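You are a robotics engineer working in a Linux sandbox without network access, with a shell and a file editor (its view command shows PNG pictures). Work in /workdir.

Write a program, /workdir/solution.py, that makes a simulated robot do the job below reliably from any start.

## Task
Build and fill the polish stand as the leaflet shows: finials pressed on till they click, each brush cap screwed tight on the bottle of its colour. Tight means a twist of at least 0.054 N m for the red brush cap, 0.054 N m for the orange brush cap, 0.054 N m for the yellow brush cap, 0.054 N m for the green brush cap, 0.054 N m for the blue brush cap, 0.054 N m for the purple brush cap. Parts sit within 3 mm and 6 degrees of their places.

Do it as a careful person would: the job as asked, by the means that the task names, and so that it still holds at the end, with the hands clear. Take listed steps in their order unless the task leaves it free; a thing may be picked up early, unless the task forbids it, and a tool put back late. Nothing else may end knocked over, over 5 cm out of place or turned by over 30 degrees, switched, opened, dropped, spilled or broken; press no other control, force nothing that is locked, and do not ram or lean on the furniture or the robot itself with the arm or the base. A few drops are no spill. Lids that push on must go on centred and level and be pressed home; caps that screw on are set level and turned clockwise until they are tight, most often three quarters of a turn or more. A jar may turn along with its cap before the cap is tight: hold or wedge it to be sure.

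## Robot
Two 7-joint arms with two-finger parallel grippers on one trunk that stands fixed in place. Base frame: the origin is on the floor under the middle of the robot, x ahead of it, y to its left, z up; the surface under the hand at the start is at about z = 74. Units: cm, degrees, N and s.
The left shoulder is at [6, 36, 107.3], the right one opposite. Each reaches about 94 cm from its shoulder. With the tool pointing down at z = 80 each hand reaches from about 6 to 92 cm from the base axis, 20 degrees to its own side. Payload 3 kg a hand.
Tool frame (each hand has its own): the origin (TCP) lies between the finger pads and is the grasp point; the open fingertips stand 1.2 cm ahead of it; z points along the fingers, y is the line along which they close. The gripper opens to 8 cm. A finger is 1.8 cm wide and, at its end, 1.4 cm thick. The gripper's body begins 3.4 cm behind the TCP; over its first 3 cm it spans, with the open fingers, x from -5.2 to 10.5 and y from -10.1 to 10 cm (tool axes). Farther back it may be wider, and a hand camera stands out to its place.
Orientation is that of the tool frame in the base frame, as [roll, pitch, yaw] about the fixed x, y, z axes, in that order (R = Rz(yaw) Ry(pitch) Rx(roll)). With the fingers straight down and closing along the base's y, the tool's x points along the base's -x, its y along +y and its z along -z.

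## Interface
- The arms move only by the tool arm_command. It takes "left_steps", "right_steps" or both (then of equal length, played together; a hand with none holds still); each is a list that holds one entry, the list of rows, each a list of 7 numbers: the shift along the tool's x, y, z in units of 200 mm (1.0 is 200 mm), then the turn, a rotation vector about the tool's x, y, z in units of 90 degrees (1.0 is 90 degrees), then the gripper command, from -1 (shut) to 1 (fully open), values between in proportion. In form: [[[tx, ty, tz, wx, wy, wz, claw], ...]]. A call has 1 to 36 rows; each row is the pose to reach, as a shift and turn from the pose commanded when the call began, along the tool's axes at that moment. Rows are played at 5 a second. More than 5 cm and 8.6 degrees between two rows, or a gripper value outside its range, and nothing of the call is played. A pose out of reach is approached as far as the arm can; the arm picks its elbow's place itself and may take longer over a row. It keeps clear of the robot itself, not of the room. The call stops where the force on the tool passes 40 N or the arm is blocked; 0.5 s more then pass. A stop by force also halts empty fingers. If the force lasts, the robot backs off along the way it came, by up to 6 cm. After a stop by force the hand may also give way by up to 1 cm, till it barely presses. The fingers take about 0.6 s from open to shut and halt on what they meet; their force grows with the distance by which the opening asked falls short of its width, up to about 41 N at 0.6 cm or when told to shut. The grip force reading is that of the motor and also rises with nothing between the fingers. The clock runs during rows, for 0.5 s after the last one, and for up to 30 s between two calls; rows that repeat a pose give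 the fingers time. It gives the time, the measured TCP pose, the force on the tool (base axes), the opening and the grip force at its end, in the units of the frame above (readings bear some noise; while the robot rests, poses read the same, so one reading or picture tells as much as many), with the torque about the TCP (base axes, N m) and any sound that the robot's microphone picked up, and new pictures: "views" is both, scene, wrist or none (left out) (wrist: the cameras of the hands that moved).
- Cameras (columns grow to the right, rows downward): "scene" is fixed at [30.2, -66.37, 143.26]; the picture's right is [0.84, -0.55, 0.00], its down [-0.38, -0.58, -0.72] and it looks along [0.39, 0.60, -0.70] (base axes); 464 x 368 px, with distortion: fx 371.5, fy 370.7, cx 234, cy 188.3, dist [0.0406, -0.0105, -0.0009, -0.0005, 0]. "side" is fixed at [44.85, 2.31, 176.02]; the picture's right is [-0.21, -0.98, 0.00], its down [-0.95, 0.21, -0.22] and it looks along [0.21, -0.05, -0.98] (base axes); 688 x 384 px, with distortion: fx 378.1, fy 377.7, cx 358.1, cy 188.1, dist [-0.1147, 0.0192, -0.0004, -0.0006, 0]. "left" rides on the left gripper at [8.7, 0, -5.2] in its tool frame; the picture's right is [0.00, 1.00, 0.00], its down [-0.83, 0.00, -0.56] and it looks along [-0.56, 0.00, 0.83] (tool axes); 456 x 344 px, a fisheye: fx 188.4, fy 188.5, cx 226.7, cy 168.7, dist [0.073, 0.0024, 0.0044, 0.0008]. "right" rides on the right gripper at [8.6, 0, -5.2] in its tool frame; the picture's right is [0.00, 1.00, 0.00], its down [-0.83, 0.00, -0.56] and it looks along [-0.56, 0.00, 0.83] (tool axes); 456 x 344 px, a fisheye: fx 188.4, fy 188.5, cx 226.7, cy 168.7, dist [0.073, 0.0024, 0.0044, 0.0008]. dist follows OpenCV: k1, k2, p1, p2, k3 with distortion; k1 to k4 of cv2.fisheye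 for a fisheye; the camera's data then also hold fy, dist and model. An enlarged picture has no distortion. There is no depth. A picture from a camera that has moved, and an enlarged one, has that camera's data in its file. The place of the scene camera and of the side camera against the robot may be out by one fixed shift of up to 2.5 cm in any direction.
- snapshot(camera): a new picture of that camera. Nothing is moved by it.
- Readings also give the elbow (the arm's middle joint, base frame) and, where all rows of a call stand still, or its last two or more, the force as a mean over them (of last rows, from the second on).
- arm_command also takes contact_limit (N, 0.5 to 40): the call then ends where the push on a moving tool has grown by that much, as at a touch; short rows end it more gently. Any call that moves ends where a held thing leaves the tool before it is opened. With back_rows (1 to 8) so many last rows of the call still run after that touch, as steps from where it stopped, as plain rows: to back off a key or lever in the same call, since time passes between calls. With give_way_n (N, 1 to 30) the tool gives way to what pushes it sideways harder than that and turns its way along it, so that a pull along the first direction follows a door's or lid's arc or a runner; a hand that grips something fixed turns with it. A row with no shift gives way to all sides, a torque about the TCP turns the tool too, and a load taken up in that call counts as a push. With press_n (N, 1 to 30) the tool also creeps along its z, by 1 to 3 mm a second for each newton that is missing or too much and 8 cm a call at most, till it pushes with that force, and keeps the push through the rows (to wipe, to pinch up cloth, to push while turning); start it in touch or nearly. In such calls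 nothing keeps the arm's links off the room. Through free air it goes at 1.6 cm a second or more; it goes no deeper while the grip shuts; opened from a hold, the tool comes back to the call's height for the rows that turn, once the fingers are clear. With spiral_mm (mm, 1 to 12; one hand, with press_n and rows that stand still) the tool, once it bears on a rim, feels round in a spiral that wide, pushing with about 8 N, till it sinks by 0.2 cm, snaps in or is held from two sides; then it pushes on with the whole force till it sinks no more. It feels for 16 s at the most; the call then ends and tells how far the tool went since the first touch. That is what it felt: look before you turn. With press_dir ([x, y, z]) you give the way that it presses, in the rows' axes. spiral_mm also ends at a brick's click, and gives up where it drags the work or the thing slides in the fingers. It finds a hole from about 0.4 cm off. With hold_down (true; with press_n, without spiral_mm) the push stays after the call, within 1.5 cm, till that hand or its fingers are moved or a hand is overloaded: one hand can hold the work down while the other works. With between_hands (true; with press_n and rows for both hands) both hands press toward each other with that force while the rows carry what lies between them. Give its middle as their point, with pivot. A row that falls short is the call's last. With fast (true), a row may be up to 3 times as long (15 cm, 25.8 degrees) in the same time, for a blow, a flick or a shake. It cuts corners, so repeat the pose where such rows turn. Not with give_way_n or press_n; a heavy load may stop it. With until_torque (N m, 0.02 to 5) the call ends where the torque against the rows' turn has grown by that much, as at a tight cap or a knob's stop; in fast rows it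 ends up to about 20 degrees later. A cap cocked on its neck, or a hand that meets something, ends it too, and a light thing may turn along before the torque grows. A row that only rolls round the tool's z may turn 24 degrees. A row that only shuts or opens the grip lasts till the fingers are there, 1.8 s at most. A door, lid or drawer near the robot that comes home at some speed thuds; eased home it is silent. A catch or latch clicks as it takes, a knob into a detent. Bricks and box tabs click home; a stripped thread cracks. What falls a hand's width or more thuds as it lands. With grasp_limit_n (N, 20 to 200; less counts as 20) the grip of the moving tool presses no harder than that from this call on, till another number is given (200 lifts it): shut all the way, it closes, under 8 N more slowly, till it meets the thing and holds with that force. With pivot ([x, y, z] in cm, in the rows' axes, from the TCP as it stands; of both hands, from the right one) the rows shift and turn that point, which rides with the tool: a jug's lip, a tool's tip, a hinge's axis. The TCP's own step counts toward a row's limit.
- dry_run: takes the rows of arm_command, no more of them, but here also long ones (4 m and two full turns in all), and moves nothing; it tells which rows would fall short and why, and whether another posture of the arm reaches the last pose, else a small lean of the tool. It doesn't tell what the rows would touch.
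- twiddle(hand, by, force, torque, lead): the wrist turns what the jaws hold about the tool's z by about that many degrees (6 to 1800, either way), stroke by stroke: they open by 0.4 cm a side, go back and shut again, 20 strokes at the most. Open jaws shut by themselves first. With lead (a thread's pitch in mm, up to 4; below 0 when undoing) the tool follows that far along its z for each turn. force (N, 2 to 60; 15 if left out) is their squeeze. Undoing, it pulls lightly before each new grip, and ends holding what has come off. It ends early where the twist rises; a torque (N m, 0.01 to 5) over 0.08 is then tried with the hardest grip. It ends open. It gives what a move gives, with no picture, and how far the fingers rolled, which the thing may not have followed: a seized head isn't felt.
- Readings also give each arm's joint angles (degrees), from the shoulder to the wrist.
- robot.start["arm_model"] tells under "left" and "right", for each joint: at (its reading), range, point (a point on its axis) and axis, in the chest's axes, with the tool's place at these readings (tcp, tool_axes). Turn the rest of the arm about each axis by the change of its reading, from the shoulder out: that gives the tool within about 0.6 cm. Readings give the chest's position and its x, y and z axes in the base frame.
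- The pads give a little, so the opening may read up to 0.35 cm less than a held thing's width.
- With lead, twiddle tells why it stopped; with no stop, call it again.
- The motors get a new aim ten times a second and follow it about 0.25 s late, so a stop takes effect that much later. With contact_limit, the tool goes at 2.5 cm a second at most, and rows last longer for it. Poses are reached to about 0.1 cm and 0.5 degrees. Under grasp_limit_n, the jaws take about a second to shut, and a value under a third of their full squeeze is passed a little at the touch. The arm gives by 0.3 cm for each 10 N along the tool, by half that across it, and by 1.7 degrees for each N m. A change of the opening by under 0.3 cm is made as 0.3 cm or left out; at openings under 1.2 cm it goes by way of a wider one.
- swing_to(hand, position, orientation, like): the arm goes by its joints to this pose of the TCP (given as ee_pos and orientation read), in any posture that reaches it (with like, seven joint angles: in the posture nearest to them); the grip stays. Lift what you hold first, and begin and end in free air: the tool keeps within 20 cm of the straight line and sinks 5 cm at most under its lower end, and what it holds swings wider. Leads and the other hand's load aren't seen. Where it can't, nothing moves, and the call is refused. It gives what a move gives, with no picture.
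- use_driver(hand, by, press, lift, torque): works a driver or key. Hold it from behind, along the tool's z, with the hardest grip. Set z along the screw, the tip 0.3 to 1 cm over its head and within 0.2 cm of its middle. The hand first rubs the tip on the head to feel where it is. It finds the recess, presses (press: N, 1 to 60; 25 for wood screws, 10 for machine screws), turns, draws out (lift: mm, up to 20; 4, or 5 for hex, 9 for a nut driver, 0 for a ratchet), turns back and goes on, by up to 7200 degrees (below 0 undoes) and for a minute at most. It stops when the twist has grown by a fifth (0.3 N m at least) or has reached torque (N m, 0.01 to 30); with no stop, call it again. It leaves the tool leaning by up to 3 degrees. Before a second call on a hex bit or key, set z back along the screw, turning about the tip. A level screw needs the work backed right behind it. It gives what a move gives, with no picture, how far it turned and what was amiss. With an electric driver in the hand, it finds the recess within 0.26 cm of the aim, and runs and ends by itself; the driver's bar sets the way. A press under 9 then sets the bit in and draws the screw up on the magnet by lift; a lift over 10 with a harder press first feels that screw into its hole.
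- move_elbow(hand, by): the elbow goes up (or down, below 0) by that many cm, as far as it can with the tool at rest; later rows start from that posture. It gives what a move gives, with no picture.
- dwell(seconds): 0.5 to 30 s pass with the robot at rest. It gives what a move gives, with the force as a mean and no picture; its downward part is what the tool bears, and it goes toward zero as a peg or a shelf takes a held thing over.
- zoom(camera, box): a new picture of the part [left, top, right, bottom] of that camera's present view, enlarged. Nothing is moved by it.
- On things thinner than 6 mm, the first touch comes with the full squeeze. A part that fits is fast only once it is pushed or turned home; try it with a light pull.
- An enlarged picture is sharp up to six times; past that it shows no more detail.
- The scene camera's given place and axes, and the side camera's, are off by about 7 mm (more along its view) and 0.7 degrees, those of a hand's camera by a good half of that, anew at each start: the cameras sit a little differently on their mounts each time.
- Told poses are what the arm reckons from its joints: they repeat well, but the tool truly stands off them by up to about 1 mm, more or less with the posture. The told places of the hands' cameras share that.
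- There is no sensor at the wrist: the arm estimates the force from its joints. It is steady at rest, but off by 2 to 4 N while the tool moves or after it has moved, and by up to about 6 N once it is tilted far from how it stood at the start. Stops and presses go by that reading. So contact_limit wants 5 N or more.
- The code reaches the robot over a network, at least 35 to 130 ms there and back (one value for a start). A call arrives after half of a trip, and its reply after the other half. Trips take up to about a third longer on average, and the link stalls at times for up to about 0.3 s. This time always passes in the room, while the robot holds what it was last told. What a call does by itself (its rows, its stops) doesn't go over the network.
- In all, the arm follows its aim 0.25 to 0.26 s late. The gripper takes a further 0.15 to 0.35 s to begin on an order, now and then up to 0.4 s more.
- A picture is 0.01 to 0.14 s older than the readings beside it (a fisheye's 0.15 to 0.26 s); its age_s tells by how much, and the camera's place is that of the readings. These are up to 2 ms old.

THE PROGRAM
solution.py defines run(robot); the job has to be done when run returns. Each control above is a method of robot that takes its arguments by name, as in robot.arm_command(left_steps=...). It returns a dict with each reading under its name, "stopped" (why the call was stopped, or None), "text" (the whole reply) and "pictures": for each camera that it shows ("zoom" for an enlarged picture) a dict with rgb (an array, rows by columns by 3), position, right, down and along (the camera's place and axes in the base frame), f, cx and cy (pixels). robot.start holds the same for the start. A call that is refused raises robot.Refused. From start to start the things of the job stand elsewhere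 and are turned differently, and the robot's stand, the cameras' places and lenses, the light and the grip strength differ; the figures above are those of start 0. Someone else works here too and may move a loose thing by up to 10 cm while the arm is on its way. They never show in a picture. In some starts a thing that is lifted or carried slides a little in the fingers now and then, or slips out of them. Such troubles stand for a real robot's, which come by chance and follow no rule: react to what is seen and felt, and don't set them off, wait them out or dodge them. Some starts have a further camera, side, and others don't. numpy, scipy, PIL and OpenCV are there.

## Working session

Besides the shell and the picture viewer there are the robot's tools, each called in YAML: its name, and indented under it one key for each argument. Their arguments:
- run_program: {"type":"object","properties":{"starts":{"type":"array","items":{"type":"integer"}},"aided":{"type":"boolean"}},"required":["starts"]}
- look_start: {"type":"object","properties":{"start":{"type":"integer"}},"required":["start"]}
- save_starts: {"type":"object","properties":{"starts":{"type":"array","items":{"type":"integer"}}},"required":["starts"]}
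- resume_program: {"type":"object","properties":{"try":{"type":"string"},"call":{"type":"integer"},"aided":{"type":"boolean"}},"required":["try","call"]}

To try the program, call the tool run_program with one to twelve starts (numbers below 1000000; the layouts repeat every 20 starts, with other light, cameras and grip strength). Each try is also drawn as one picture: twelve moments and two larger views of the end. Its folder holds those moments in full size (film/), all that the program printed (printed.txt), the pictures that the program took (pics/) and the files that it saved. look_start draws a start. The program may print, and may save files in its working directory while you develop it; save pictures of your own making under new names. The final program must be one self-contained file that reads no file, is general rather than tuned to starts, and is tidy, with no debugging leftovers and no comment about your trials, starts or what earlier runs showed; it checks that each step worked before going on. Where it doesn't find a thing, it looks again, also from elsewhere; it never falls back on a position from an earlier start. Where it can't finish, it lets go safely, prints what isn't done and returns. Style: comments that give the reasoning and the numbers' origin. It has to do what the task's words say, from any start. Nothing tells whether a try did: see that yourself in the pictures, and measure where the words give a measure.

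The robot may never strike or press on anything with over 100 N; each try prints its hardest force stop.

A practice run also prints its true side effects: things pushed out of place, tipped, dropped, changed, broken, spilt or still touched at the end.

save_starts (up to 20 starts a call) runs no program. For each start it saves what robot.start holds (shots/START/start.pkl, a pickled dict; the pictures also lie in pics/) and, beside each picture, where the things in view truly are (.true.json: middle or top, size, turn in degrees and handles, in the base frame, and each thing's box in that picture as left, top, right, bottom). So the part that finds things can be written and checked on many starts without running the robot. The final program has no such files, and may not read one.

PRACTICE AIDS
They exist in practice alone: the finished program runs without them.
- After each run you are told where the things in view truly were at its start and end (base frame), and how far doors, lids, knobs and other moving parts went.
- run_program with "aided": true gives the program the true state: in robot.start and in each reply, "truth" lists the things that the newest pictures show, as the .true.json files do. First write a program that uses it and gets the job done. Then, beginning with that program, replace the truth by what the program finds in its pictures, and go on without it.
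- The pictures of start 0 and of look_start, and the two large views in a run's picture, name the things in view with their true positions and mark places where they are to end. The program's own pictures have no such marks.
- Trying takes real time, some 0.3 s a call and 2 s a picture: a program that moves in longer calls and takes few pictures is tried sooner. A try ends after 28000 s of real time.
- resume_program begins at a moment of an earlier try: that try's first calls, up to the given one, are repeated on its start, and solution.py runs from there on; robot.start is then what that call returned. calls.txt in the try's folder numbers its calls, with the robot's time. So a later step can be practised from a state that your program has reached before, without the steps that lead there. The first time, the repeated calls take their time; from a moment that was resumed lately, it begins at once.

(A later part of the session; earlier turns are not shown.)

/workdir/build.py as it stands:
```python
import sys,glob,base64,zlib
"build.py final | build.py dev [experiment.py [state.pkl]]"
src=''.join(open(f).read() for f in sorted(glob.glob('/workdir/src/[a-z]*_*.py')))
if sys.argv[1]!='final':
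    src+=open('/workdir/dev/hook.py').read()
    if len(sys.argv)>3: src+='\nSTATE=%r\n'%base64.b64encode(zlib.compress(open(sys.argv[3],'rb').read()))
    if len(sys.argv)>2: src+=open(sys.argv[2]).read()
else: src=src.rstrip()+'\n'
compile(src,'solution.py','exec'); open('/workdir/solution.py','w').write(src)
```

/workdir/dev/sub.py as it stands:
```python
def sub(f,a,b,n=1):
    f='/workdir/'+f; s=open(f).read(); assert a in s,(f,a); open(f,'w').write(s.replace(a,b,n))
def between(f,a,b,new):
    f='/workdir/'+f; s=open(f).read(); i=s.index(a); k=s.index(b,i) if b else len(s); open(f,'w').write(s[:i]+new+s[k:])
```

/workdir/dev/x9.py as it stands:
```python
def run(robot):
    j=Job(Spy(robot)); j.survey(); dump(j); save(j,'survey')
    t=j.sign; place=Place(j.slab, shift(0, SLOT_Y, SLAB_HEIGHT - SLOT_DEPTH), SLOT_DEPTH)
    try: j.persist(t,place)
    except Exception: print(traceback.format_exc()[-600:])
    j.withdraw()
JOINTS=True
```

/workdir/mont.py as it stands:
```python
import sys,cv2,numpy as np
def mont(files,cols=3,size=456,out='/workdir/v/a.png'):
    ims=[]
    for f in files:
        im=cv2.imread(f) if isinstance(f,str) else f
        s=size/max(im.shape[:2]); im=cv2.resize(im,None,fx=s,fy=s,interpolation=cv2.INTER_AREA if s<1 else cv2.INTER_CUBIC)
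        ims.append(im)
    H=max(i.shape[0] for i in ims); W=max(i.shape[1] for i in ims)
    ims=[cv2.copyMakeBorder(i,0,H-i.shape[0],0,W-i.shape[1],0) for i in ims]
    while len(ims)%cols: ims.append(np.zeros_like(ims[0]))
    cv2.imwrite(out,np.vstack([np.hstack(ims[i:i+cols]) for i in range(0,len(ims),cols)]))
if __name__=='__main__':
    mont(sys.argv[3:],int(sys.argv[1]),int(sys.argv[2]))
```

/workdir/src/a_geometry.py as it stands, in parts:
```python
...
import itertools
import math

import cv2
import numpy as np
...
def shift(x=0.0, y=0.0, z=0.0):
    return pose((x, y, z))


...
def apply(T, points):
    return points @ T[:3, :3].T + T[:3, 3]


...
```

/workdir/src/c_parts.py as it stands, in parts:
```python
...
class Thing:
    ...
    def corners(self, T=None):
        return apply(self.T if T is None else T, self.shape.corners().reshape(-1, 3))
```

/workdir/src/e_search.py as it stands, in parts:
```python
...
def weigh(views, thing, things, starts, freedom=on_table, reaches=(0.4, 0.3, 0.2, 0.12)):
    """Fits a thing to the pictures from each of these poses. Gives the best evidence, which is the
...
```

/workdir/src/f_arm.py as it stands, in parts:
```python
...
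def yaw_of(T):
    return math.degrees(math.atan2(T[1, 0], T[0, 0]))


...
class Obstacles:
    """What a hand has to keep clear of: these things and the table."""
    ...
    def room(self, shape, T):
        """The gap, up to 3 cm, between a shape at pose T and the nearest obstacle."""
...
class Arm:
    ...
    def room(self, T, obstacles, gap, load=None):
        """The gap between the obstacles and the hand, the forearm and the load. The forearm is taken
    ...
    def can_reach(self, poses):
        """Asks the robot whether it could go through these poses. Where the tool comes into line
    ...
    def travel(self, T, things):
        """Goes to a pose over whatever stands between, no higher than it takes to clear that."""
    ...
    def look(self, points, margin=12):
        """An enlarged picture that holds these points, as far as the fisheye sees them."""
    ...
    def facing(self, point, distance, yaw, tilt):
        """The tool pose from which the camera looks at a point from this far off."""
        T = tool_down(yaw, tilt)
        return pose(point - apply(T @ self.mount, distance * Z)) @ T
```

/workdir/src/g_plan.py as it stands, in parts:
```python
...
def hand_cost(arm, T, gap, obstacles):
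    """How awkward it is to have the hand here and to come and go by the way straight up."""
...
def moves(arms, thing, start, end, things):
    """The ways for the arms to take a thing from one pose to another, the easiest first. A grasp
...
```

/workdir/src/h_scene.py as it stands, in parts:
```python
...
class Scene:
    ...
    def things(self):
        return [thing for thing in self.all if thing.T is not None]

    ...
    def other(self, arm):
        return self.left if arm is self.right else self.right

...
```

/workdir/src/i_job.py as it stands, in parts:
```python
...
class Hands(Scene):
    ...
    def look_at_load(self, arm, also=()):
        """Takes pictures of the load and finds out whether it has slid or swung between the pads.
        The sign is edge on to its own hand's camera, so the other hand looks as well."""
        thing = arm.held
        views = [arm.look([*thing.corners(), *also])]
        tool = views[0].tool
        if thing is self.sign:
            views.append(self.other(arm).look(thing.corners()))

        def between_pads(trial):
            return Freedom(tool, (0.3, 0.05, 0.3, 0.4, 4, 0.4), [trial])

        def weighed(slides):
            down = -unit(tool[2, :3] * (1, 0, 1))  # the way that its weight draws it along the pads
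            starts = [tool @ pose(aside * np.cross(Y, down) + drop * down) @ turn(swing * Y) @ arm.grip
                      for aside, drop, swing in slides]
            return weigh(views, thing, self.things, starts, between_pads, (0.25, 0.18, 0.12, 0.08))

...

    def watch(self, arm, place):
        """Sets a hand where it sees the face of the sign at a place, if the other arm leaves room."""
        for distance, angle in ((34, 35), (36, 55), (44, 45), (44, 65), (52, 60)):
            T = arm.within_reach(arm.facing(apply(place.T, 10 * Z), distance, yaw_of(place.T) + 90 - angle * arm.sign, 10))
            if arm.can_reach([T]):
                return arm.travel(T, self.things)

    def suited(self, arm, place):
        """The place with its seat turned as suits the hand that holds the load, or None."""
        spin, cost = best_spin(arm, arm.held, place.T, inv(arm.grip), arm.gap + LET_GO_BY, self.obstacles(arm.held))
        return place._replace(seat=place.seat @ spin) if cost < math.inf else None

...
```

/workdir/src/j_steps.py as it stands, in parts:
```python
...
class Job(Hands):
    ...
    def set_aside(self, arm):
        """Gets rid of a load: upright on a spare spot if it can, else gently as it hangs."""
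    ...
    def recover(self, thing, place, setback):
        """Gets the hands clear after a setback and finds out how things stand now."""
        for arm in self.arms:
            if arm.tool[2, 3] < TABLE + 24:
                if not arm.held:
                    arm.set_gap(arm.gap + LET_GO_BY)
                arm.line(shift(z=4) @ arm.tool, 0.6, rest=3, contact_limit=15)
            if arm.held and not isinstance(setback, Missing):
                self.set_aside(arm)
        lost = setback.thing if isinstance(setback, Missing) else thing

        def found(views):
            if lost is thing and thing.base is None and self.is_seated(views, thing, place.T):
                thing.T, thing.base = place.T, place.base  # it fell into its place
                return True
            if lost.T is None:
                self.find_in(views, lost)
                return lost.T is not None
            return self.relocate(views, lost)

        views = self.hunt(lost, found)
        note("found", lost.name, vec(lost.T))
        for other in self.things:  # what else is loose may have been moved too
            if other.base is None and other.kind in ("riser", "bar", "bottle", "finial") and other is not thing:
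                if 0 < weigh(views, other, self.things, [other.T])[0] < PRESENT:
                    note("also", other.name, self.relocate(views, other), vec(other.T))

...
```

run_program:
  starts: [50,60,53]

```text
start 50: the program ran to its end; ended at 330 s after 131 calls; force stops 0; side effects: none; picture: runs/031_start50/film.png
truly, at the start (base frame, cm): marble slab middle [66.7, 1.5, 78.0], turned -97.0 degrees; riser block middle [77.7, -29.0, 75.7], turned -94.0 degrees; well bar middle [48.1, -21.6, 74.7], turned -102.0 degrees; well bar middle [64.4, -28.1, 74.7], turned -103.0 degrees; colour sign middle [91.7, 19.7, 82.6], turned -117.0 degrees; red polish bottle middle [54.9, 28.8, 76.3], turned -98.0 degrees; orange polish bottle middle [51.0, 21.4, 76.3], turned -113.0 degrees; yellow polish bottle middle [54.3, 38.9, 76.3], turned -91.0 degrees; green polish bottle middle [50.1, 27.7, 76.3], turned -118.0 degrees; blue polish bottle middle [59.1, 18.7, 76.3], turned -60.0 degrees; purple polish bottle middle [68.0, 17.7, 76.3], turned -103.0 degrees; brass finial middle [80.6, 1.9, 74.9], turned -94.0 degrees; brass finial middle [71.8, -13.9, 74.9], turned -91.0 degrees; red brush cap middle [74.4, 31.3, 77.8], turned -92.0 degrees; orange brush cap middle [74.0, 18.7, 77.8], turned -92.0 degrees; yellow brush cap middle [74.7, 39.7, 77.8], turned -92.0 degrees
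truly, at the end (base frame, cm): marble slab middle [66.7, 1.5, 78.0], turned -97.0 degrees; riser block middle [77.7, -29.0, 75.7], turned -94.0 degrees; well bar middle [48.1, -21.6, 74.7], turned -102.0 degrees; well bar middle [64.4, -28.1, 74.7], turned -103.0 degrees; colour sign middle [53.8, 3.2, 75.6], turned -97.0 degrees; red polish bottle middle [54.9, 28.8, 76.3], turned -98.0 degrees; orange polish bottle middle [51.0, 21.4, 76.3], turned -113.0 degrees; yellow polish bottle middle [54.3, 38.9, 76.3], turned -91.0 degrees; green polish bottle middle [50.1, 27.7, 76.3], turned -118.0 degrees; blue polish bottle middle [59.1, 18.7, 76.3], turned -60.0 degrees; purple polish bottle middle [68.0, 17.7, 76.3], turned -103.0 degrees; brass finial middle [80.6, 1.9, 74.9], turned -94.0 degrees; brass finial middle [71.8, -13.9, 74.9], turned -91.0 degrees; red brush cap middle [74.4, 31.3, 77.8], turned -92.0 degrees; orange brush cap middle [74.0, 18.7, 77.8], turned -92.0 degrees; yellow brush cap middle [74.7, 39.7, 77.8], turned -92.0 degrees
Setback at the sign: the sign has shifted in the fingers.
Setback at the sign: the sign had to be put down.
Setback at the sign: neither hand can bring the sign to its place.
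Setback at the sign: neither hand can bring the sign to its place.
Setback at the sign: neither hand can bring the sign to its place.
Setback at the sign: neither hand can bring the sign to its place.
~~~~^^^^^^^^^
  File "solution.py", line 1696, in persist
    raise setback
  File "solution.py", line 1692, in persist
    return self.install(thing, place)
           ~~~~~~~~~~~~^^^^^^^^^^^^^^
  File "solution.py", line 1628, in install
    arm = next((arm for arm in self.arms if arm.held), None) or self.fetch(thing, place)
                                                                ~~~~~~~~~~^^^^^^^^^^^^^^
  File "solution.py", line 1473, in fetch
    raise Setback(f"neither hand can bring the {thing.name} to its place")
<run_path>.Setback: neither hand can bring the sign to its place

start 60: the program ran to its end; ended at 136 s after 68 calls; force stops 0; side effects: none; picture: runs/031_start60/film.png
truly, at the start (base frame, cm): marble slab middle [62.2, -4.9, 78.0], turned -88.0 degrees; riser block middle [74.8, -27.4, 75.7], turned -90.0 degrees; well bar middle [48.9, -33.4, 74.7], turned -88.0 degrees; well bar middle [67.7, -33.1, 74.7], turned -88.0 degrees; colour sign middle [93.0, 7.7, 82.6], turned -100.0 degrees; red polish bottle middle [66.1, 15.7, 76.3], turned -91.0 degrees; orange polish bottle middle [53.3, 10.8, 76.3], turned -63.0 degrees; yellow polish bottle middle [65.7, 30.5, 76.3], turned -117.0 degrees; green polish bottle middle [65.4, 24.6, 76.3], turned -60.0 degrees; blue polish bottle middle [48.5, 16.8, 76.3], turned -67.0 degrees; purple polish bottle middle [78.4, -2.1, 76.3], turned -92.0 degrees; brass finial middle [75.1, -6.4, 74.9], turned -79.0 degrees; brass finial middle [80.2, -23.3, 74.9], turned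 -62.0 degrees; red brush cap middle [76.0, 22.2, 77.8], turned -87.0 degrees; orange brush cap middle [76.6, 9.6, 77.8], turned -87.0 degrees; yellow brush cap middle [75.6, 30.6, 77.8], turned -87.0 degrees
truly, at the end (base frame, cm): marble slab middle [62.2, -4.9, 78.0], turned -88.0 degrees; riser block middle [74.8, -27.4, 75.7], turned -90.0 degrees; well bar middle [48.9, -33.4, 74.7], turned -88.0 degrees; well bar middle [67.7, -33.1, 74.7], turned -88.0 degrees; colour sign middle [68.2, -4.8, 82.8], turned -88.0 degrees; red polish bottle middle [66.1, 15.7, 76.3], turned -91.0 degrees; orange polish bottle middle [53.3, 10.8, 76.3], turned -63.0 degrees; yellow polish bottle middle [65.7, 30.5, 76.3], turned -117.0 degrees; green polish bottle middle [65.4, 24.6, 76.3], turned -60.0 degrees; blue polish bottle middle [48.5, 16.8, 76.3], turned -67.0 degrees; purple polish bottle middle [78.4, -2.1, 76.3], turned -92.0 degrees; brass finial middle [75.1, -6.4, 74.9], turned -79.0 degrees; brass finial middle [80.2, -23.3, 74.9], turned -62.0 degrees; red brush cap middle [76.0, 22.2, 77.8], turned -87.0 degrees; orange brush cap middle [76.6, 9.6, 77.8], turned -87.0 degrees; yellow brush cap middle [75.6, 30.6, 77.8], turned -87.0 degrees

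start 53: the program ran to its end; ended at 127 s after 65 calls; force stops 0; side effects: none; picture: runs/031_start53/film.png
truly, at the start (base frame, cm): marble slab middle [67.5, -17.4, 78.0], turned -90.0 degrees; riser block middle [76.3, -42.6, 75.7], turned -100.0 degrees; well bar middle [53.6, -45.8, 74.7], turned -110.0 degrees; well bar middle [66.6, -47.2, 74.7], turned -83.0 degrees; colour sign middle [90.3, 0.3, 82.6], turned -78.0 degrees; red polish bottle middle [69.2, 9.3, 76.3], turned -114.0 degrees; orange polish bottle middle [54.9, -11.0, 76.3], turned -85.0 degrees; yellow polish bottle middle [60.8, 4.0, 76.3], turned -94.0 degrees; green polish bottle middle [48.8, 12.8, 76.3], turned -83.0 degrees; blue polish bottle middle [48.8, 6.0, 76.3], turned -82.0 degrees; purple polish bottle middle [68.1, 2.1, 76.3], turned -112.0 degrees; brass finial middle [78.1, -9.2, 74.9], turned -82.0 degrees; brass finial middle [78.3, -20.0, 74.9], turned -88.0 degrees; red brush cap middle [76.0, 12.3, 77.8], turned -86.0 degrees; orange brush cap middle [76.9, -0.3, 77.8], turned -86.0 degrees; yellow brush cap middle [75.4, 20.7, 77.8], turned -86.0 degrees
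truly, at the end (base frame, cm): marble slab middle [67.5, -17.4, 78.0], turned -90.0 degrees; riser block middle [76.3, -42.6, 75.7], turned -100.0 degrees; well bar middle [53.6, -45.8, 74.7], turned -110.0 degrees; well bar middle [66.6, -47.2, 74.7], turned -83.0 degrees; colour sign middle [73.6, -17.4, 82.8], turned -90.0 degrees; red polish bottle middle [69.2, 9.3, 76.3], turned -114.0 degrees; orange polish bottle middle [54.9, -11.0, 76.3], turned -85.0 degrees; yellow polish bottle middle [60.8, 4.0, 76.3], turned -94.0 degrees; green polish bottle middle [48.8, 12.8, 76.3], turned -83.0 degrees; blue polish bottle middle [48.8, 6.0, 76.3], turned -82.0 degrees; purple polish bottle middle [68.1, 2.1, 76.3], turned -112.0 degrees; brass finial middle [78.1, -9.2, 74.9], turned -82.0 degrees; brass finial middle [78.3, -20.0, 74.9], turned -88.0 degrees; red brush cap middle [76.0, 12.3, 77.8], turned -86.0 degrees; orange brush cap middle [76.9, -0.3, 77.8], turned -86.0 degrees; yellow brush cap middle [75.4, 20.7, 77.8], turned -86.0 degrees
```

```bash
cd /workdir; for s in 50 60 53; do sed -n '/STEP sign/,$p' runs/031_start$s/log.txt | cut -c1-210 | head -48; done
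```

```text
(no output)
```

```bash
cd /workdir; for s in 50 60 53; do echo "--- $s"; sed -n '/== saved survey/,$p' runs/031_start$s/log.txt | cut -c1-200 | head -34 | grep -v "^[0-9]* [0-9]* .  2  " ; done
```

```text
--- 50
== saved survey call 27
  > plan left 10 [   5.95    0.     15.8    -0.   -172.5    -0.  ] 7.36
29 72 l  10  [79.42, 19.2, 95.71] [169.9, -7.5, 64.3] q [  20   37   -8   85   -1   47 -102] e [30.51, 28.31, 127.5] F [-3.0, -0.7, -2.1] g 7.0 0.0 
  > confirm sign 0.93 [ 0.02  0.08  0.   -0.   -0.    0.01]
   measure [13] sag [ 0.06 -0.03 -0.06] sign 0.99/79 [ 0.01 -0.03  0.08]
31 77 l  9 {'contact_limit': 10} [86.6, 15.54, 93.25] [169.9, -7.5, 64.3] q [  18   60   -6   49    0   60 -100] e [36.09, 26.99, 116.09] F [-2.1, 0.1, -1.0] g 7.0 0.0 
32 80 l  11 {'contact_limit': 10} [86.59, 15.63, 89.74] [169.9, -7.5, 64.3] q [  18   62   -6   50    0   57 -100] e [36.4, 26.91, 114.9] F [-1.9, -0.5, -0.4] g 7.0 0.0 
33 82 l  4  [86.49, 15.62, 90.44] [169.9, -7.5, 64.3] q [  18   61   -6   51    0   57 -100] e [36.3, 26.91, 115.51] F [0.1, 0.8, -0.5] g 7.0 0.1 
40 93 l  15  [85.62, 16.07, 95.89] [169.9, -7.4, 64.3] q [  18   54   -6   55   -1   60 -101] e [35.1, 27.3, 119.21] F [-3.0, -0.6, -0.5] g 0.4 29.7 
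41 95 l  7  [72.14, -5.13, 95.84] [179.9, -7.7, 83.4] q [ 38  57  -8  46   0  80 -64] e [31.4, 18.1, 117.4] F [-3.6, -0.7, -1.9] g 0.4 29.8 
42 96 l  4  [72.15, -5.14, 93.51] [179.9, -7.6, 83.3] q [ 38  58  -8  48   0  77 -64] e [31.4, 17.99, 117.2] F [-2.0, 0.1, -2.7] g 0.4 29.8 
43 dry_run right hand would fall short: row 2 (row 2: the arm would meet the other arm; short by 14.3 cm and 9.0 degrees; no clear posture reaches the last pose from here)
44 dry_run right hand would fall short: row 2 (row 2: the arm would meet the other arm; short by 9.0 cm and 10.0 degrees; no clear posture reaches the last pose from here)
45 dry_run right hand would fall short: row 2 (row 2: the arm would meet the other arm; short by 5.3 cm and 5.0 degrees; no clear posture reaches the last pose from here)
46 dry_run right hand would fall short: row 3 (row 3: the arm would meet the other arm; short by 0.7 cm and 1.0 degrees; no clear posture reaches the last pose from here)
47 dry_run every row is in reach
48 100 r  12  [56.71, -20.75, 118.29] [179.9, 10.1, -127.0] q [ 28 -11 -12 116   4  66 -39] e [8.4, -36.7, 139.89] F [0.7, 0.3, 0.5] g 7.99 0.2 
  > in hand 0.60 [-0.02  0.01  0.08 -0.18  0.05 -0.04]
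  > slid? 0.64 [-0.05  0.12  1.3   0.96 -1.36  0.38]
## Setback at the sign: the sign has shifted in the fingers.
51 111 l  10 {'contact_limit': 15} [72.19, -5.17, 97.52] [179.9, -7.6, 83.3] q [ 37  58  -8  43   0  83 -64] e [31.5, 18.21, 117.3] F [-2.0, 1.0, -0.2] g 0.4 29.8 
52 114 r  12  [45.97, -52.06, 106.04] [179.8, 0.2, -179.9] q [  5 -22 -26 141 -10  59 -14] e [1.61, -40.0, 139.41] F [-1.3, 0.7, 1.8] g 7.99 0.0 
53 117 l  10  [45.27, -1.86, 93.85] [179.9, -7.6, 83.3] q [ 52  12  -7 123  -6  50 -47] e [15.7, 25.09, 136.5] F [-2.4, -0.6, -1.7] g 0.4 30.2 
54 122 l  20 {'contact_limit': 6} [45.3, -1.89, 89.95] [180.0, -8.0, 83.3] q [ 52  16  -6 124  -6  45 -47] e [17.02, 23.5, 135.4] F [-2.8, -0.5, 0.7] g 0.4 29.8 
55 123 l  11 {'contact_limit': 6} [45.34, -1.89, 89.95] [180.0, -8.0, 83.3] q [ 52  16  -6 124  -6  45 -47] e [17.12, 23.5, 135.39] F [-1.8, -0.3, -2.0] g 0.4 30.5 stopped in row 3 (left hand): TOUCH
57 126 l  8  [45.26, -1.86, 94.94] [-180.0, -7.5, 83.3] q [ 51  11  -6 123  -6  51 -47] e [15.41, 25.6, 136.81] F [-3.6, -1.2, 0.4] g 1.09 0.0 
--- 60
== saved survey call 27
  > plan left 26 [ -5.95   0.    15.8    0.   172.5   -0.  ] 4.07
29 76 l  9  [83.02, 15.47, 94.73] [153.8, 7.0, 77.1] q [  8  41   8  86   3  27 -91] e [32.49, 30.99, 125.7] F [-1.4, 0.5, 0.6] g 8.0 0.0 
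  > confirm sign 0.87 [-0.12 -0.04 -0.    0.    0.    0.15]
   measure [13] sag [ 0.02 -0.05 -0.05] sign 0.86/82 [ 0.04  0.04 -0.14]
31 80 l  9 {'contact_limit': 10} [90.92, 14.2, 92.3] [153.8, 7.0, 77.0] q [ 10  64   7  49   1  41 -90] e [37.31, 29.31, 113.91] F [-0.5, -0.4, 1.5] g 8.0 0.0 
32 83 l  11 {'contact_limit': 10} [90.93, 14.2, 88.72] [153.8, 7.0, 77.0] q [ 10  67   7  48   1  39 -90] e [37.6, 29.2, 111.91] F [0.2, -0.2, 0.5] g 8.0 0.0 
33 86 l  10  [88.9, 14.53, 90.17] [161.8, 7.1, 78.1] q [ 10  64   6  48   1  50 -89] e [37.3, 29.32, 113.59] F [1.1, 0.4, 0.6] g 8.0 0.0 
41 99 l  15  [87.22, 14.82, 95.37] [161.8, 7.0, 78.1] q [ 10  54   7  58   1  49 -88] e [35.8, 29.89, 119.21] F [0.0, -0.1, -0.8] g 0.37 40.0 
42 100 l  1  [87.22, 14.82, 99.44] [161.8, 7.0, 78.2] q [ 10  52   7  56   1  54 -88] e [35.4, 30.0, 120.19] F [0.5, -0.7, -1.1] g 0.37 40.2 
43 102 l  6  [68.08, 1.25, 99.46] [179.9, 7.5, 91.5] q [ 23  31   6  87   4  58 -62] e [27.11, 26.2, 130.21] F [-0.2, 0.3, -0.7] g 0.37 40.2 
44 103 l  5  [68.12, 1.27, 93.47] [179.9, 7.5, 91.5] q [ 23  35   6  90   4  52 -63] e [28.49, 25.59, 128.61] F [-0.6, -0.9, -1.2] g 0.37 39.2 
45 dry_run every row is in reach
46 107 r  14  [56.72, -13.2, 105.39] [180.0, 9.9, -143.5] q [ 38  -2 -14 126   2  46 -14] e [12.61, -33.4, 139.22] F [-1.2, -0.6, 0.3] g 8.0 0.2 
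  > in hand 0.91 [ 0.03 -0.01  0.15  0.11  0.24 -0.05]
   measure [16, 14] sag [-0.   -0.09  0.04] slab 0.99/397 [-0.07  0.1  -0.01]
   measure [16, 14] sag [ 0.   -0.07  0.02] slab 0.97/397 [ 0.   -0.   -0.01]
50 109 l  7  [68.19, 2.45, 92.74] [-179.9, 14.7, 91.4] q [ 17  34  10  95  10  46 -70] e [28.7, 27.39, 129.11] F [0.6, -0.5, -1.2] g 0.37 40.3 
51 113 l  13 {'contact_limit': 8} [68.2, 2.46, 91.36] [-179.9, 14.7, 91.4] q [ 17  35  10  95  10  44 -70] e [29.1, 27.19, 128.61] F [0.8, 0.0, -1.0] g 0.37 40.1 
  > peck 0 [ 0.   -0.03 -0.   -0.16  0.06 -0.04] None
52 115 l  9  [68.19, 3.66, 91.37] [-179.9, 15.8, 91.4] q [ 16  34  11  97  12  43 -72] e [29.01, 27.89, 129.01] F [-0.6, -3.5, -1.8] g 0.37 40.0 
53 116 l  4  [68.15, 3.18, 91.4] [179.9, 13.5, 91.4] q [ 18  34  10  96   9  45 -70] e [29.0, 27.31, 128.81] F [-0.3, -4.6, -1.2] g 0.37 39.9 
54 118 l  4  [68.23, 2.66, 91.42] [-179.8, 11.4, 91.5] q [ 19  35   9  94   7  46 -67] e [29.11, 26.7, 128.5] F [-0.8, -3.4, -0.2] g 0.37 39.7 
55 119 l  4  [68.23, 2.15, 91.43] [180.0, 9.3, 91.5] q [ 21  36   8  92   5  48 -65] e [29.11, 26.1, 128.2] F [-0.2, -3.2, -0.1] g 0.37 40.1 
56 121 l  4  [68.22, 1.64, 91.34] [-179.9, 7.3, 91.6] q [ 22  36   6  91   3  50 -63] e [29.1, 25.5, 127.82] F [-0.4, -2.6, -1.1] g 0.37 39.9 
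57 122 l  3  [68.24, 1.37, 91.27] [180.0, 6.2, 91.6] q [ 23  37   6  90   2  50 -62] e [29.2, 25.12, 127.6] F [0.4, -1.9, -1.8] g 0.37 40.2 
--- 53
== saved survey call 27
28 dry_run every row is in reach
  > plan left 4 [ -6.25   0.    15.6    0.   120.    -0.  ] 4.49
30 75 l  14  [80.14, 4.7, 95.94] [171.9, 59.6, 94.7] q [   1   47   21   80   62   42 -113] e [34.31, 32.49, 123.3] F [-3.3, -0.3, -2.7] g 3.73 0.0 
  > confirm sign 0.92 [ 0.03  0.05 -0.   -0.   -0.    0.03]
   measure [13] sag [-0.03  0.1  -0.01] sign 0.92/76 [-0.02 -0.01  0.05]
32 80 l  9 {'contact_limit': 10} [88.1, 6.27, 93.43] [172.0, 59.6, 94.7] q [   5   68   16   45   52   52 -100] e [37.92, 30.71, 111.6] F [-2.5, 0.2, -1.4] g 3.73 0.0 
33 82 l  11 {'contact_limit': 10} [88.07, 6.24, 89.91] [171.9, 59.6, 94.6] q [   6   73   17   42   52   52 -102] e [38.11, 30.42, 109.2] F [-2.8, 0.2, -0.9] g 3.73 0.1 
38 91 l  15  [87.68, 6.24, 95.59] [172.0, 59.5, 94.7] q [   4   64   17   49   52   52 -100] e [37.59, 31.09, 113.8] F [-2.4, 0.9, -4.3] g 0.38 25.2 
39 93 l  6  [73.63, -11.19, 95.62] [-179.6, 59.9, 90.3] q [  13   52   22   72   56   45 -104] e [34.12, 26.1, 120.57] F [-4.5, 0.4, -4.2] g 0.38 25.2 
40 94 l  4  [73.7, -11.15, 93.3] [-179.8, 59.8, 90.1] q [  13   54   22   71   57   44 -106] e [34.58, 25.99, 119.41] F [-2.1, -0.6, -3.7] g 0.38 24.3 
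41 dry_run every row is in reach
42 97 r  11  [61.85, -25.54, 105.32] [179.8, 10.0, -145.1] q [ 25   0 -16 124   6  47 -29] e [14.32, -34.61, 138.9] F [-0.1, 1.4, -0.4] g 7.99 0.0 
  > in hand 0.92 [ 0.04 -0.01 -0.02 -0.47  0.2   0.13]
   measure [16, 14] sag [-0.03  0.02  0.03] slab 0.93/319 [-0.05  0.04 -0.03]
   measure [16, 14] sag [-0.03  0.02  0.04] slab 0.93/319 [ 0.   -0.    0.01]
46 100 l  7  [73.72, -10.05, 92.44] [-178.8, 67.1, 90.7] q [   8   57   27   72   62   46 -114] e [35.59, 27.8, 118.51] F [-3.1, -0.9, -2.9] g 0.38 25.5 
47 103 l  13 {'contact_limit': 8} [73.77, -10.05, 90.99] [-179.0, 67.1, 90.6] q [   8   58   27   72   62   46 -115] e [35.8, 27.71, 117.71] F [-2.3, 0.2, -3.0] g 0.38 25.6 
  > peck 0 [ 0.    0.02 -0.01 -0.09  0.14  0.13] None
48 105 l  9  [73.75, -8.74, 90.98] [-179.1, 67.7, 90.4] q [   7   57   28   74   63   46 -117] e [35.9, 28.58, 118.19] F [-2.8, -3.3, -5.7] g 0.38 24.9 
49 106 l  4  [73.79, -9.21, 90.99] [-179.0, 65.6, 90.5] q [   8   57   26   73   61   46 -114] e [35.69, 28.0, 118.3] F [-4.4, 1.7, -3.9] g 0.38 24.8 
50 108 l  4  [73.74, -9.75, 91.06] [-179.3, 63.4, 90.3] q [  10   57   25   72   60   44 -112] e [35.5, 27.31, 118.4] F [-3.6, 0.1, -3.0] g 0.38 25.4 
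51 109 l  4  [73.82, -10.27, 91.0] [-178.9, 61.3, 90.5] q [  12   57   24   71   58   44 -109] e [35.3, 26.61, 118.21] F [-4.6, 1.5, -2.8] g 0.38 24.8 
52 110 l  4  [73.75, -10.83, 90.94] [-179.3, 59.0, 90.2] q [  13   57   22   70   56   44 -106] e [35.08, 25.89, 118.2] F [-3.2, 0.6, -3.4] g 0.38 25.0 
53 112 l  3  [73.72, -11.13, 90.96] [-179.6, 57.9, 89.9] q [  14   57   22   70   55   44 -105] e [34.93, 25.51, 118.2] F [-2.3, -0.6, -3.4] g 0.38 24.5 
  > level [-0.63  0.03  0.5   0.13  2.34 -0.05]
54 114 l  8 {'contact_limit': 10} [73.79, -11.1, 90.25] [-179.4, 58.1, 90.0] q [  14   58   22   69   55   44 -106] e [35.1, 25.51, 117.71] F [-3.4, 0.5, -0.7] g 0.38 25.0 
  > down [-0.61  0.07 -0.19  0.03  2.14 -0.12]
  > in hand 0.90 [ 0.05  0.02 -0.02  0.51 -2.29 -0.02]
```

```bash
cd /workdir; cat dev/pv.py | head -20; python3 dev/pv.py runs/031_start50 3 480 13 14 15
```

```text
"pv.py DIR COLS SIZE n n n : raw pictures"
import sys,pickle; sys.path.insert(0,'/workdir')
from mont import mont
import cv2,numpy as np
ims=[]
for n in sys.argv[4:]:
    if n[0]=='o': ims.append(cv2.imread(f'{sys.argv[1]}/o{int(n[1:]):03d}.jpg')); continue
    im=pickle.load(open(f'{sys.argv[1]}/p{int(n):03d}.pkl','rb'))['rgb'][:,:,::-1]
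    im=np.ascontiguousarray(np.clip(im*(140/np.percentile(im,75)),0,255).astype(np.uint8)); cv2.putText(im,n,(4,16),0,.55,(255,255,255)); ims.append(im)
mont(ims,int(sys.argv[2]),int(sys.argv[3]))
```

View /workdir/v/a.png

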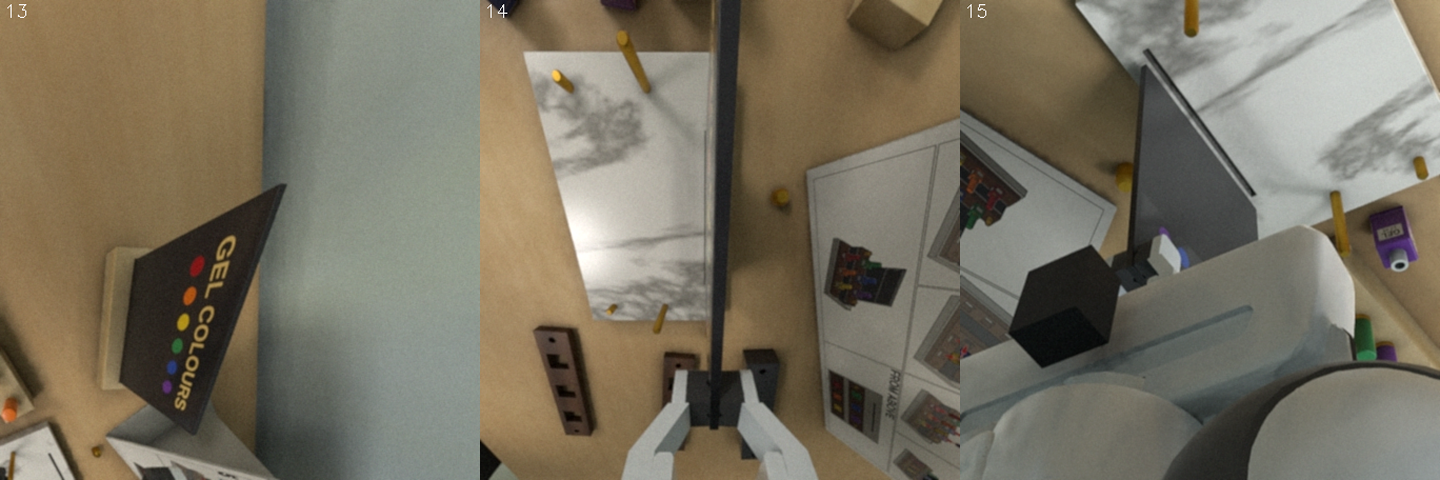

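```bash
cd /workdir; cat src/d_vision.py; sed -n 1,60p src/b_shapes.py
```

```text
# ----------------------------------------------------------------------------------------------
# Pictures and measuring.
# ----------------------------------------------------------------------------------------------

GAMMA = 2.2  # pictures are blurred in linear light, so edges are unbiased only there


def camera_pose(picture):
    axes = np.c_[picture["right"], picture["down"], picture["along"]]
    return pose(picture["position"], Rotation.from_matrix(axes).as_matrix())


class View:
    """An enlarged picture from a hand's camera, which is a plain pinhole picture.

    The true camera pose is sag @ told @ eye.error: the arm's own error in this posture, the pose
    that the robot tells, and the error of the camera's mount.
    """

    def __init__(self, picture, eye, gap):
        self.eye, self.told, self.sag = eye, camera_pose(picture), np.eye(4)
        self.focal, self.centre = picture["f"], np.array([picture["cx"], picture["cy"]]) - 0.5
        self.image = cv2.GaussianBlur((picture["rgb"].astype(np.float32) / 255) ** GAMMA, (0, 0), 0.8)
        self.size = np.array(self.image.shape[1::-1])
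        self.hand = hand_shape(gap)
        self.maps = {}

    @property
    def camera(self):
        return self.sag @ self.told @ self.eye.error

    @property
    def tool(self):
        return self.sag @ self.told @ inv(self.eye.mount)

    def project(self, points):
        local = apply(inv(self.camera), points)
        return local[..., :2] / np.maximum(local[..., 2:], 1e-3) * self.focal + self.centre

    def inside(self, pixels, border=5):
        return ((pixels > border) & (pixels < self.size - 1 - border)).all(-1)

    def unhidden(self, points, things, owner=None, solids=None):
        """Which points lie in the picture with neither a thing nor the fingers in front."""
        eye = self.camera[:3, 3]
        seen = self.inside(self.project(points))
        local = inv(self.tool)
        seen[seen] = ~self.hand.hides(apply(local, eye), apply(local, points[seen]), grow=0.15)
        for thing in things:
            if seen.any():
                local = inv(thing.T)
                seen[seen] = ~thing.shape.hides(apply(local, eye), apply(local, points[seen]),
                                                solids[seen] if thing is owner else None)
        return seen

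    def edges(self, thing, things):
        """The thing's edges that should show: points, tangents and weights."""
        points, tangents, _, weights, solids = thing.shape.outline(apply(inv(thing.T), self.camera[:3, 3]))
        points, tangents = apply(thing.T, points), tangents @ thing.T[:3, :3].T
        seen = self.unhidden(points, things, thing, solids)
        return points[seen], tangents[seen], weights[seen]

    def match(self, points, tangents, reach):
        """Looks across each edge, up to reach pixels, for the step in colour that it makes.
        Gives the direction of the search, how far off the step lies and how distinct it is."""
        pixels = self.project(points)
        along = unit(self.project(points + 0.01 * tangents) - pixels)
        across = np.c_[-along[:, 1], along[:, 0]]
        offsets = np.arange(-reach - 1.5, reach + 1.6, 0.5)
        profile = 0
        for k in (-3, -1.5, 0, 1.5, 3):  # the mean along the edge evens out the grain
            at = (pixels[:, None] + across[:, None] * offsets[:, None] + k * along[:, None]).astype(np.float32)
            profile += cv2.remap(self.image, at, None, cv2.INTER_LINEAR, borderMode=cv2.BORDER_REPLICATE) / 5
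        profile *= 255 / GAMMA * (profile.mean(1, keepdims=True) + 0.003) ** (1 / GAMMA - 1)
        steps, offsets = np.linalg.norm(profile[:, 4:] - profile[:, :-4], axis=2), offsets[3:-3]
        before, here, after = steps[:, :-2], steps[:, 1:-1], steps[:, 2:]
        peaks = (here >= before) & (here > after) & (here > 4)  # smaller steps are grain
        merit = peaks * np.sqrt(here) * np.exp(-(offsets / reach) ** 2)
        best = np.arange(len(points)), merit.argmax(1)
        a, b, c = before[best], here[best], after[best]
        offset = offsets[best[1]] + 0.25 * (a - c) / np.minimum(a - 2 * b + c, -1e-6)
        found = merit[best] > 0
        return across, np.where(found, offset, 0), found * np.minimum(b / 15, 1)


class Freedom:
    """A way in which a fit may move things or cameras: along and about the axes of a frame, each
    with the spread that is expected beforehand (0 holds it still)."""

    def __init__(self, frame, spreads, things=(), views=(), eye=None):
        self.frame, self.spreads = frame, np.array(spreads, float)
        self.things, self.views, self.eye = things, views, eye
        self.total = np.zeros(6)

    def slopes(self, view, thing, points, gradient):
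        """How the edges' offsets in this picture change with the six moves, or None."""
        frame, sign = self.frame, (thing in self.things) - (view in self.views)
        if view.eye is self.eye:
            frame, sign = view.camera, -1
        if not sign:
            return None
        gradient = gradient @ frame[:3, :3]
        return sign * np.c_[gradient, np.radians(np.cross(apply(inv(frame), points), gradient))]

    def move(self, step):
        self.total += step
        motion = self.frame @ screw(step) @ inv(self.frame)
        for thing in self.things:
            thing.T = motion @ thing.T
        for view in self.views:
            view.sag = motion @ view.sag
        if self.eye:
            self.eye.error = self.eye.error @ screw(step)


def fit(views, subjects, things, freedoms, reaches=(0.4, 0.25, 0.15, 0.08, 0.05)):
    """Moves the freedoms till the subjects' edges lie on the steps in the pictures (Gauss-Newton
    with outliers damped). Each round searches within one of the reaches, in cm at the edge.
    Gives for each subject the share of its edges that were found and how many should show."""
    spreads = np.concatenate([f.spreads for f in freedoms]) + 1e-6
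    for reach in reaches:
        rows, offsets, weights, widths = [], [], [], []
        support = {thing: np.zeros(2) for thing in subjects}
        for view, thing in itertools.product(views, subjects):
            points, tangents, weight = view.edges(thing, things)
            if not len(points):
                continue
            camera = view.camera
            local = apply(inv(camera), points)
            scale = view.focal / local[:, 2:]
            width = float(np.clip(reach * np.median(scale), 2, 40))
            across, offset, distinct = view.match(points, tangents, width)
            gradient = np.c_[across, -(across * local[:, :2] / local[:, 2:]).sum(1)] * scale @ camera[:3, :3].T
            slopes = (f.slopes(view, thing, points, gradient) for f in freedoms)
            rows.append(np.hstack([np.zeros((len(points), 6)) if s is None else s for s in slopes]))
            offsets.append(offset)
            # An edge is good to half a pixel, and the models to about 0.02 cm.
            weights.append(weight * distinct / (0.5 ** 2 + (0.02 * scale[:, 0]) ** 2))
            widths.append(np.full(len(points), 0.3 * width))
            support[thing] += (weight * (distinct > 0) * (abs(offset) < 0.6 * width)).sum(), weight.sum()
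        if not rows:
            break
        J, offsets, weights, widths = np.vstack(rows), *map(np.concatenate, (offsets, weights, widths))
        so_far, step = np.concatenate([f.total for f in freedoms]), np.zeros(len(spreads))
        for _ in range(6):
            damped = weights / (1 + ((J @ step - offsets) / widths) ** 2)
            step = np.linalg.solve(J.T @ (J * damped[:, None]) + np.diag(spreads ** -2),
                                   J.T @ (damped * offsets) - so_far / spreads ** 2)
        for freedom, part in zip(freedoms, step.reshape(-1, 6)):
            freedom.move(part)
    return {thing: (found / max(count, 1e-6), count) for thing, (found, count) in support.items()}


def share_found(support):
    """The share of all the edges of a fit's subjects that were found."""
    shares, counts = np.array(list(support.values())).T
    return shares @ counts / (counts.sum() + 1e-6)


# ----------------------------------------------------------------------------------------------
# Shapes. One model per kind of thing serves for finding it, measuring it and keeping clear of it.
# ----------------------------------------------------------------------------------------------

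# A solid is the room between five pairs of planes, which makes a box or an eight-sided prism.
FACES = np.array([X, Y, Z, unit(X + Y), unit(X - Y)])


class Shape:
    """Geometry in the thing's own frame: z up from its underside, x along its length.

    turns lists the turns about z that leave it looking the same; step is the spacing of the
    points that stand for its surface.
    """

    def __init__(self, turns=(0,), step=1.0):
        self.turns, self.step = turns, step
        self.centres, self.halves = np.zeros((0, 3)), np.zeros((0, 5))
        self.edges = np.zeros((0, 16))  # point, tangent, two normals, rounding, two weights, solid
        self.limbs = np.zeros((0, 8))  # axis x, y, radius, z, normal r, normal z, side, solid
        self.skin = np.zeros((0, 7))  # point, normal, solid
        self.painted = []  # the solids that have the thing's own colour

    def solid(self, centre, half, is_round=False):
        corner = half[0] if is_round else (half[0] + half[1]) / math.sqrt(2)
        self.centres = np.vstack([self.centres, centre])
        self.halves = np.vstack([self.halves, [*half, corner, corner]])
        return self

    def _rows(self, *columns):
        count = max(len(c) for c in columns if np.ndim(c) == 2)
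        columns += (len(self.centres) - 1,)
        return np.hstack([np.broadcast_to(c, (count, np.size(c) if np.ndim(c) < 2 else c.shape[1]))
                          for c in columns])

    def edge(self, points, tangent, first, second, rounding=0.0, weights=(1, 0.3)):
        """An edge between faces with these normals. Seen as an outline it is sharp; seen as a
        crease between two lit faces it is soft, hence a weight for either case."""
        core = points - rounding * (first + second)
        self.edges = np.vstack([self.edges, self._rows(core, tangent, first, second, rounding, weights)])

    def line(self, start, end, first, second, rounding=0.0, weights=(1, 0.3)):
        start, end = np.array(start, float), np.array(end, float)
        length = norm(end - start)
        inset = min(0.3, length / 4) / length  # corners are rounded, so stay off them
        along = spread(inset, 1 - inset, 0.6 * self.step / length)[:, None]
        self.edge(start + along * (end - start), unit(end - start), first, second, rounding, weights)

    def frame(self, x, y, z, hx, hy, face=Z, outward=1, rounding=0.0, weights=(1, 0.3)):
        """The rim of a rectangle: of a block, or with outward = -1 of a hole."""
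        for side, along, reach, half in ((X, Y, hx, hy), (Y, X, hy, hx)):
            for sign in (-1, 1):
                middle = np.array([x, y, z]) + sign * reach * side
                self.line(middle - half * along, middle + half * along, face, outward * sign * side,
                          rounding, weights)

    def ring(self, x, y, z, radius, face=Z, outward=1, rounding=0.0, weights=(1, 0.3)):
        """The rim of a circle; without a face it is a painted band."""
        angle = np.radians(np.arange(0, 360, 15))
```

```bash
cd /workdir; python3 - <<'E'
exec(open('/workdir/dev/sub.py').read())
between('src/i_job.py','    def watch(self, arm, place):','    def suited(','''    def watch(self, arm, place):
        """Sets a hand where it sees the face of the sign at a place: over the caps, but under the
        other hand, and with 4 cm to spare for that arm's moves."""
        obstacles = Obstacles(self.things)
        for distance, tilt, angle in itertools.product((32, 40, 50), (25, 38, 10), (30, 45, 60)):
            T = arm.facing(apply(place.T, 12 * Z), distance, yaw_of(place.T) + 90 - angle * arm.sign, tilt)
            if hand_cost(arm, T, arm.gap, obstacles) < 3 and arm.room(T, obstacles, arm.gap) > 2.9:
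                if arm.can_reach([T, shift(y=-4 * arm.sign) @ T]):
                    return arm.travel(T, self.things)

''')
sub('src/i_job.py','''        tool = views[0].tool
        if thing is self.sign:
            views.append(self.other(arm).look(thing.corners()))
''','''        tool, things = views[0].tool, self.things
        if thing is self.sign:
            views.append(self.other(arm).look(thing.corners(), 25))
            things.append(types.SimpleNamespace(T=tool, shape=views[0].hand))  # it hides a part
''')
sub('src/i_job.py','return weigh(views, thing, self.things, starts, between_pads','return weigh(views, thing, things, starts, between_pads')
sub('src/a_geometry.py','import math\n','import math\nimport types\n')
sub('src/j_steps.py','''            if arm.held and not isinstance(setback, Missing):
                self.set_aside(arm)
        lost = setback.thing if isinstance(setback, Missing) else thing
''','''            if arm.held and not isinstance(setback, Missing):
                if arm.held is self.sign:
                    return  # it stands nowhere but in a slot, so it is best kept in the hand
                self.set_aside(arm)
        lost = setback.thing if isinstance(setback, Missing) else thing
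''')
E
python3 build.py dev dev/x9.py
```

```text
(no output)
```

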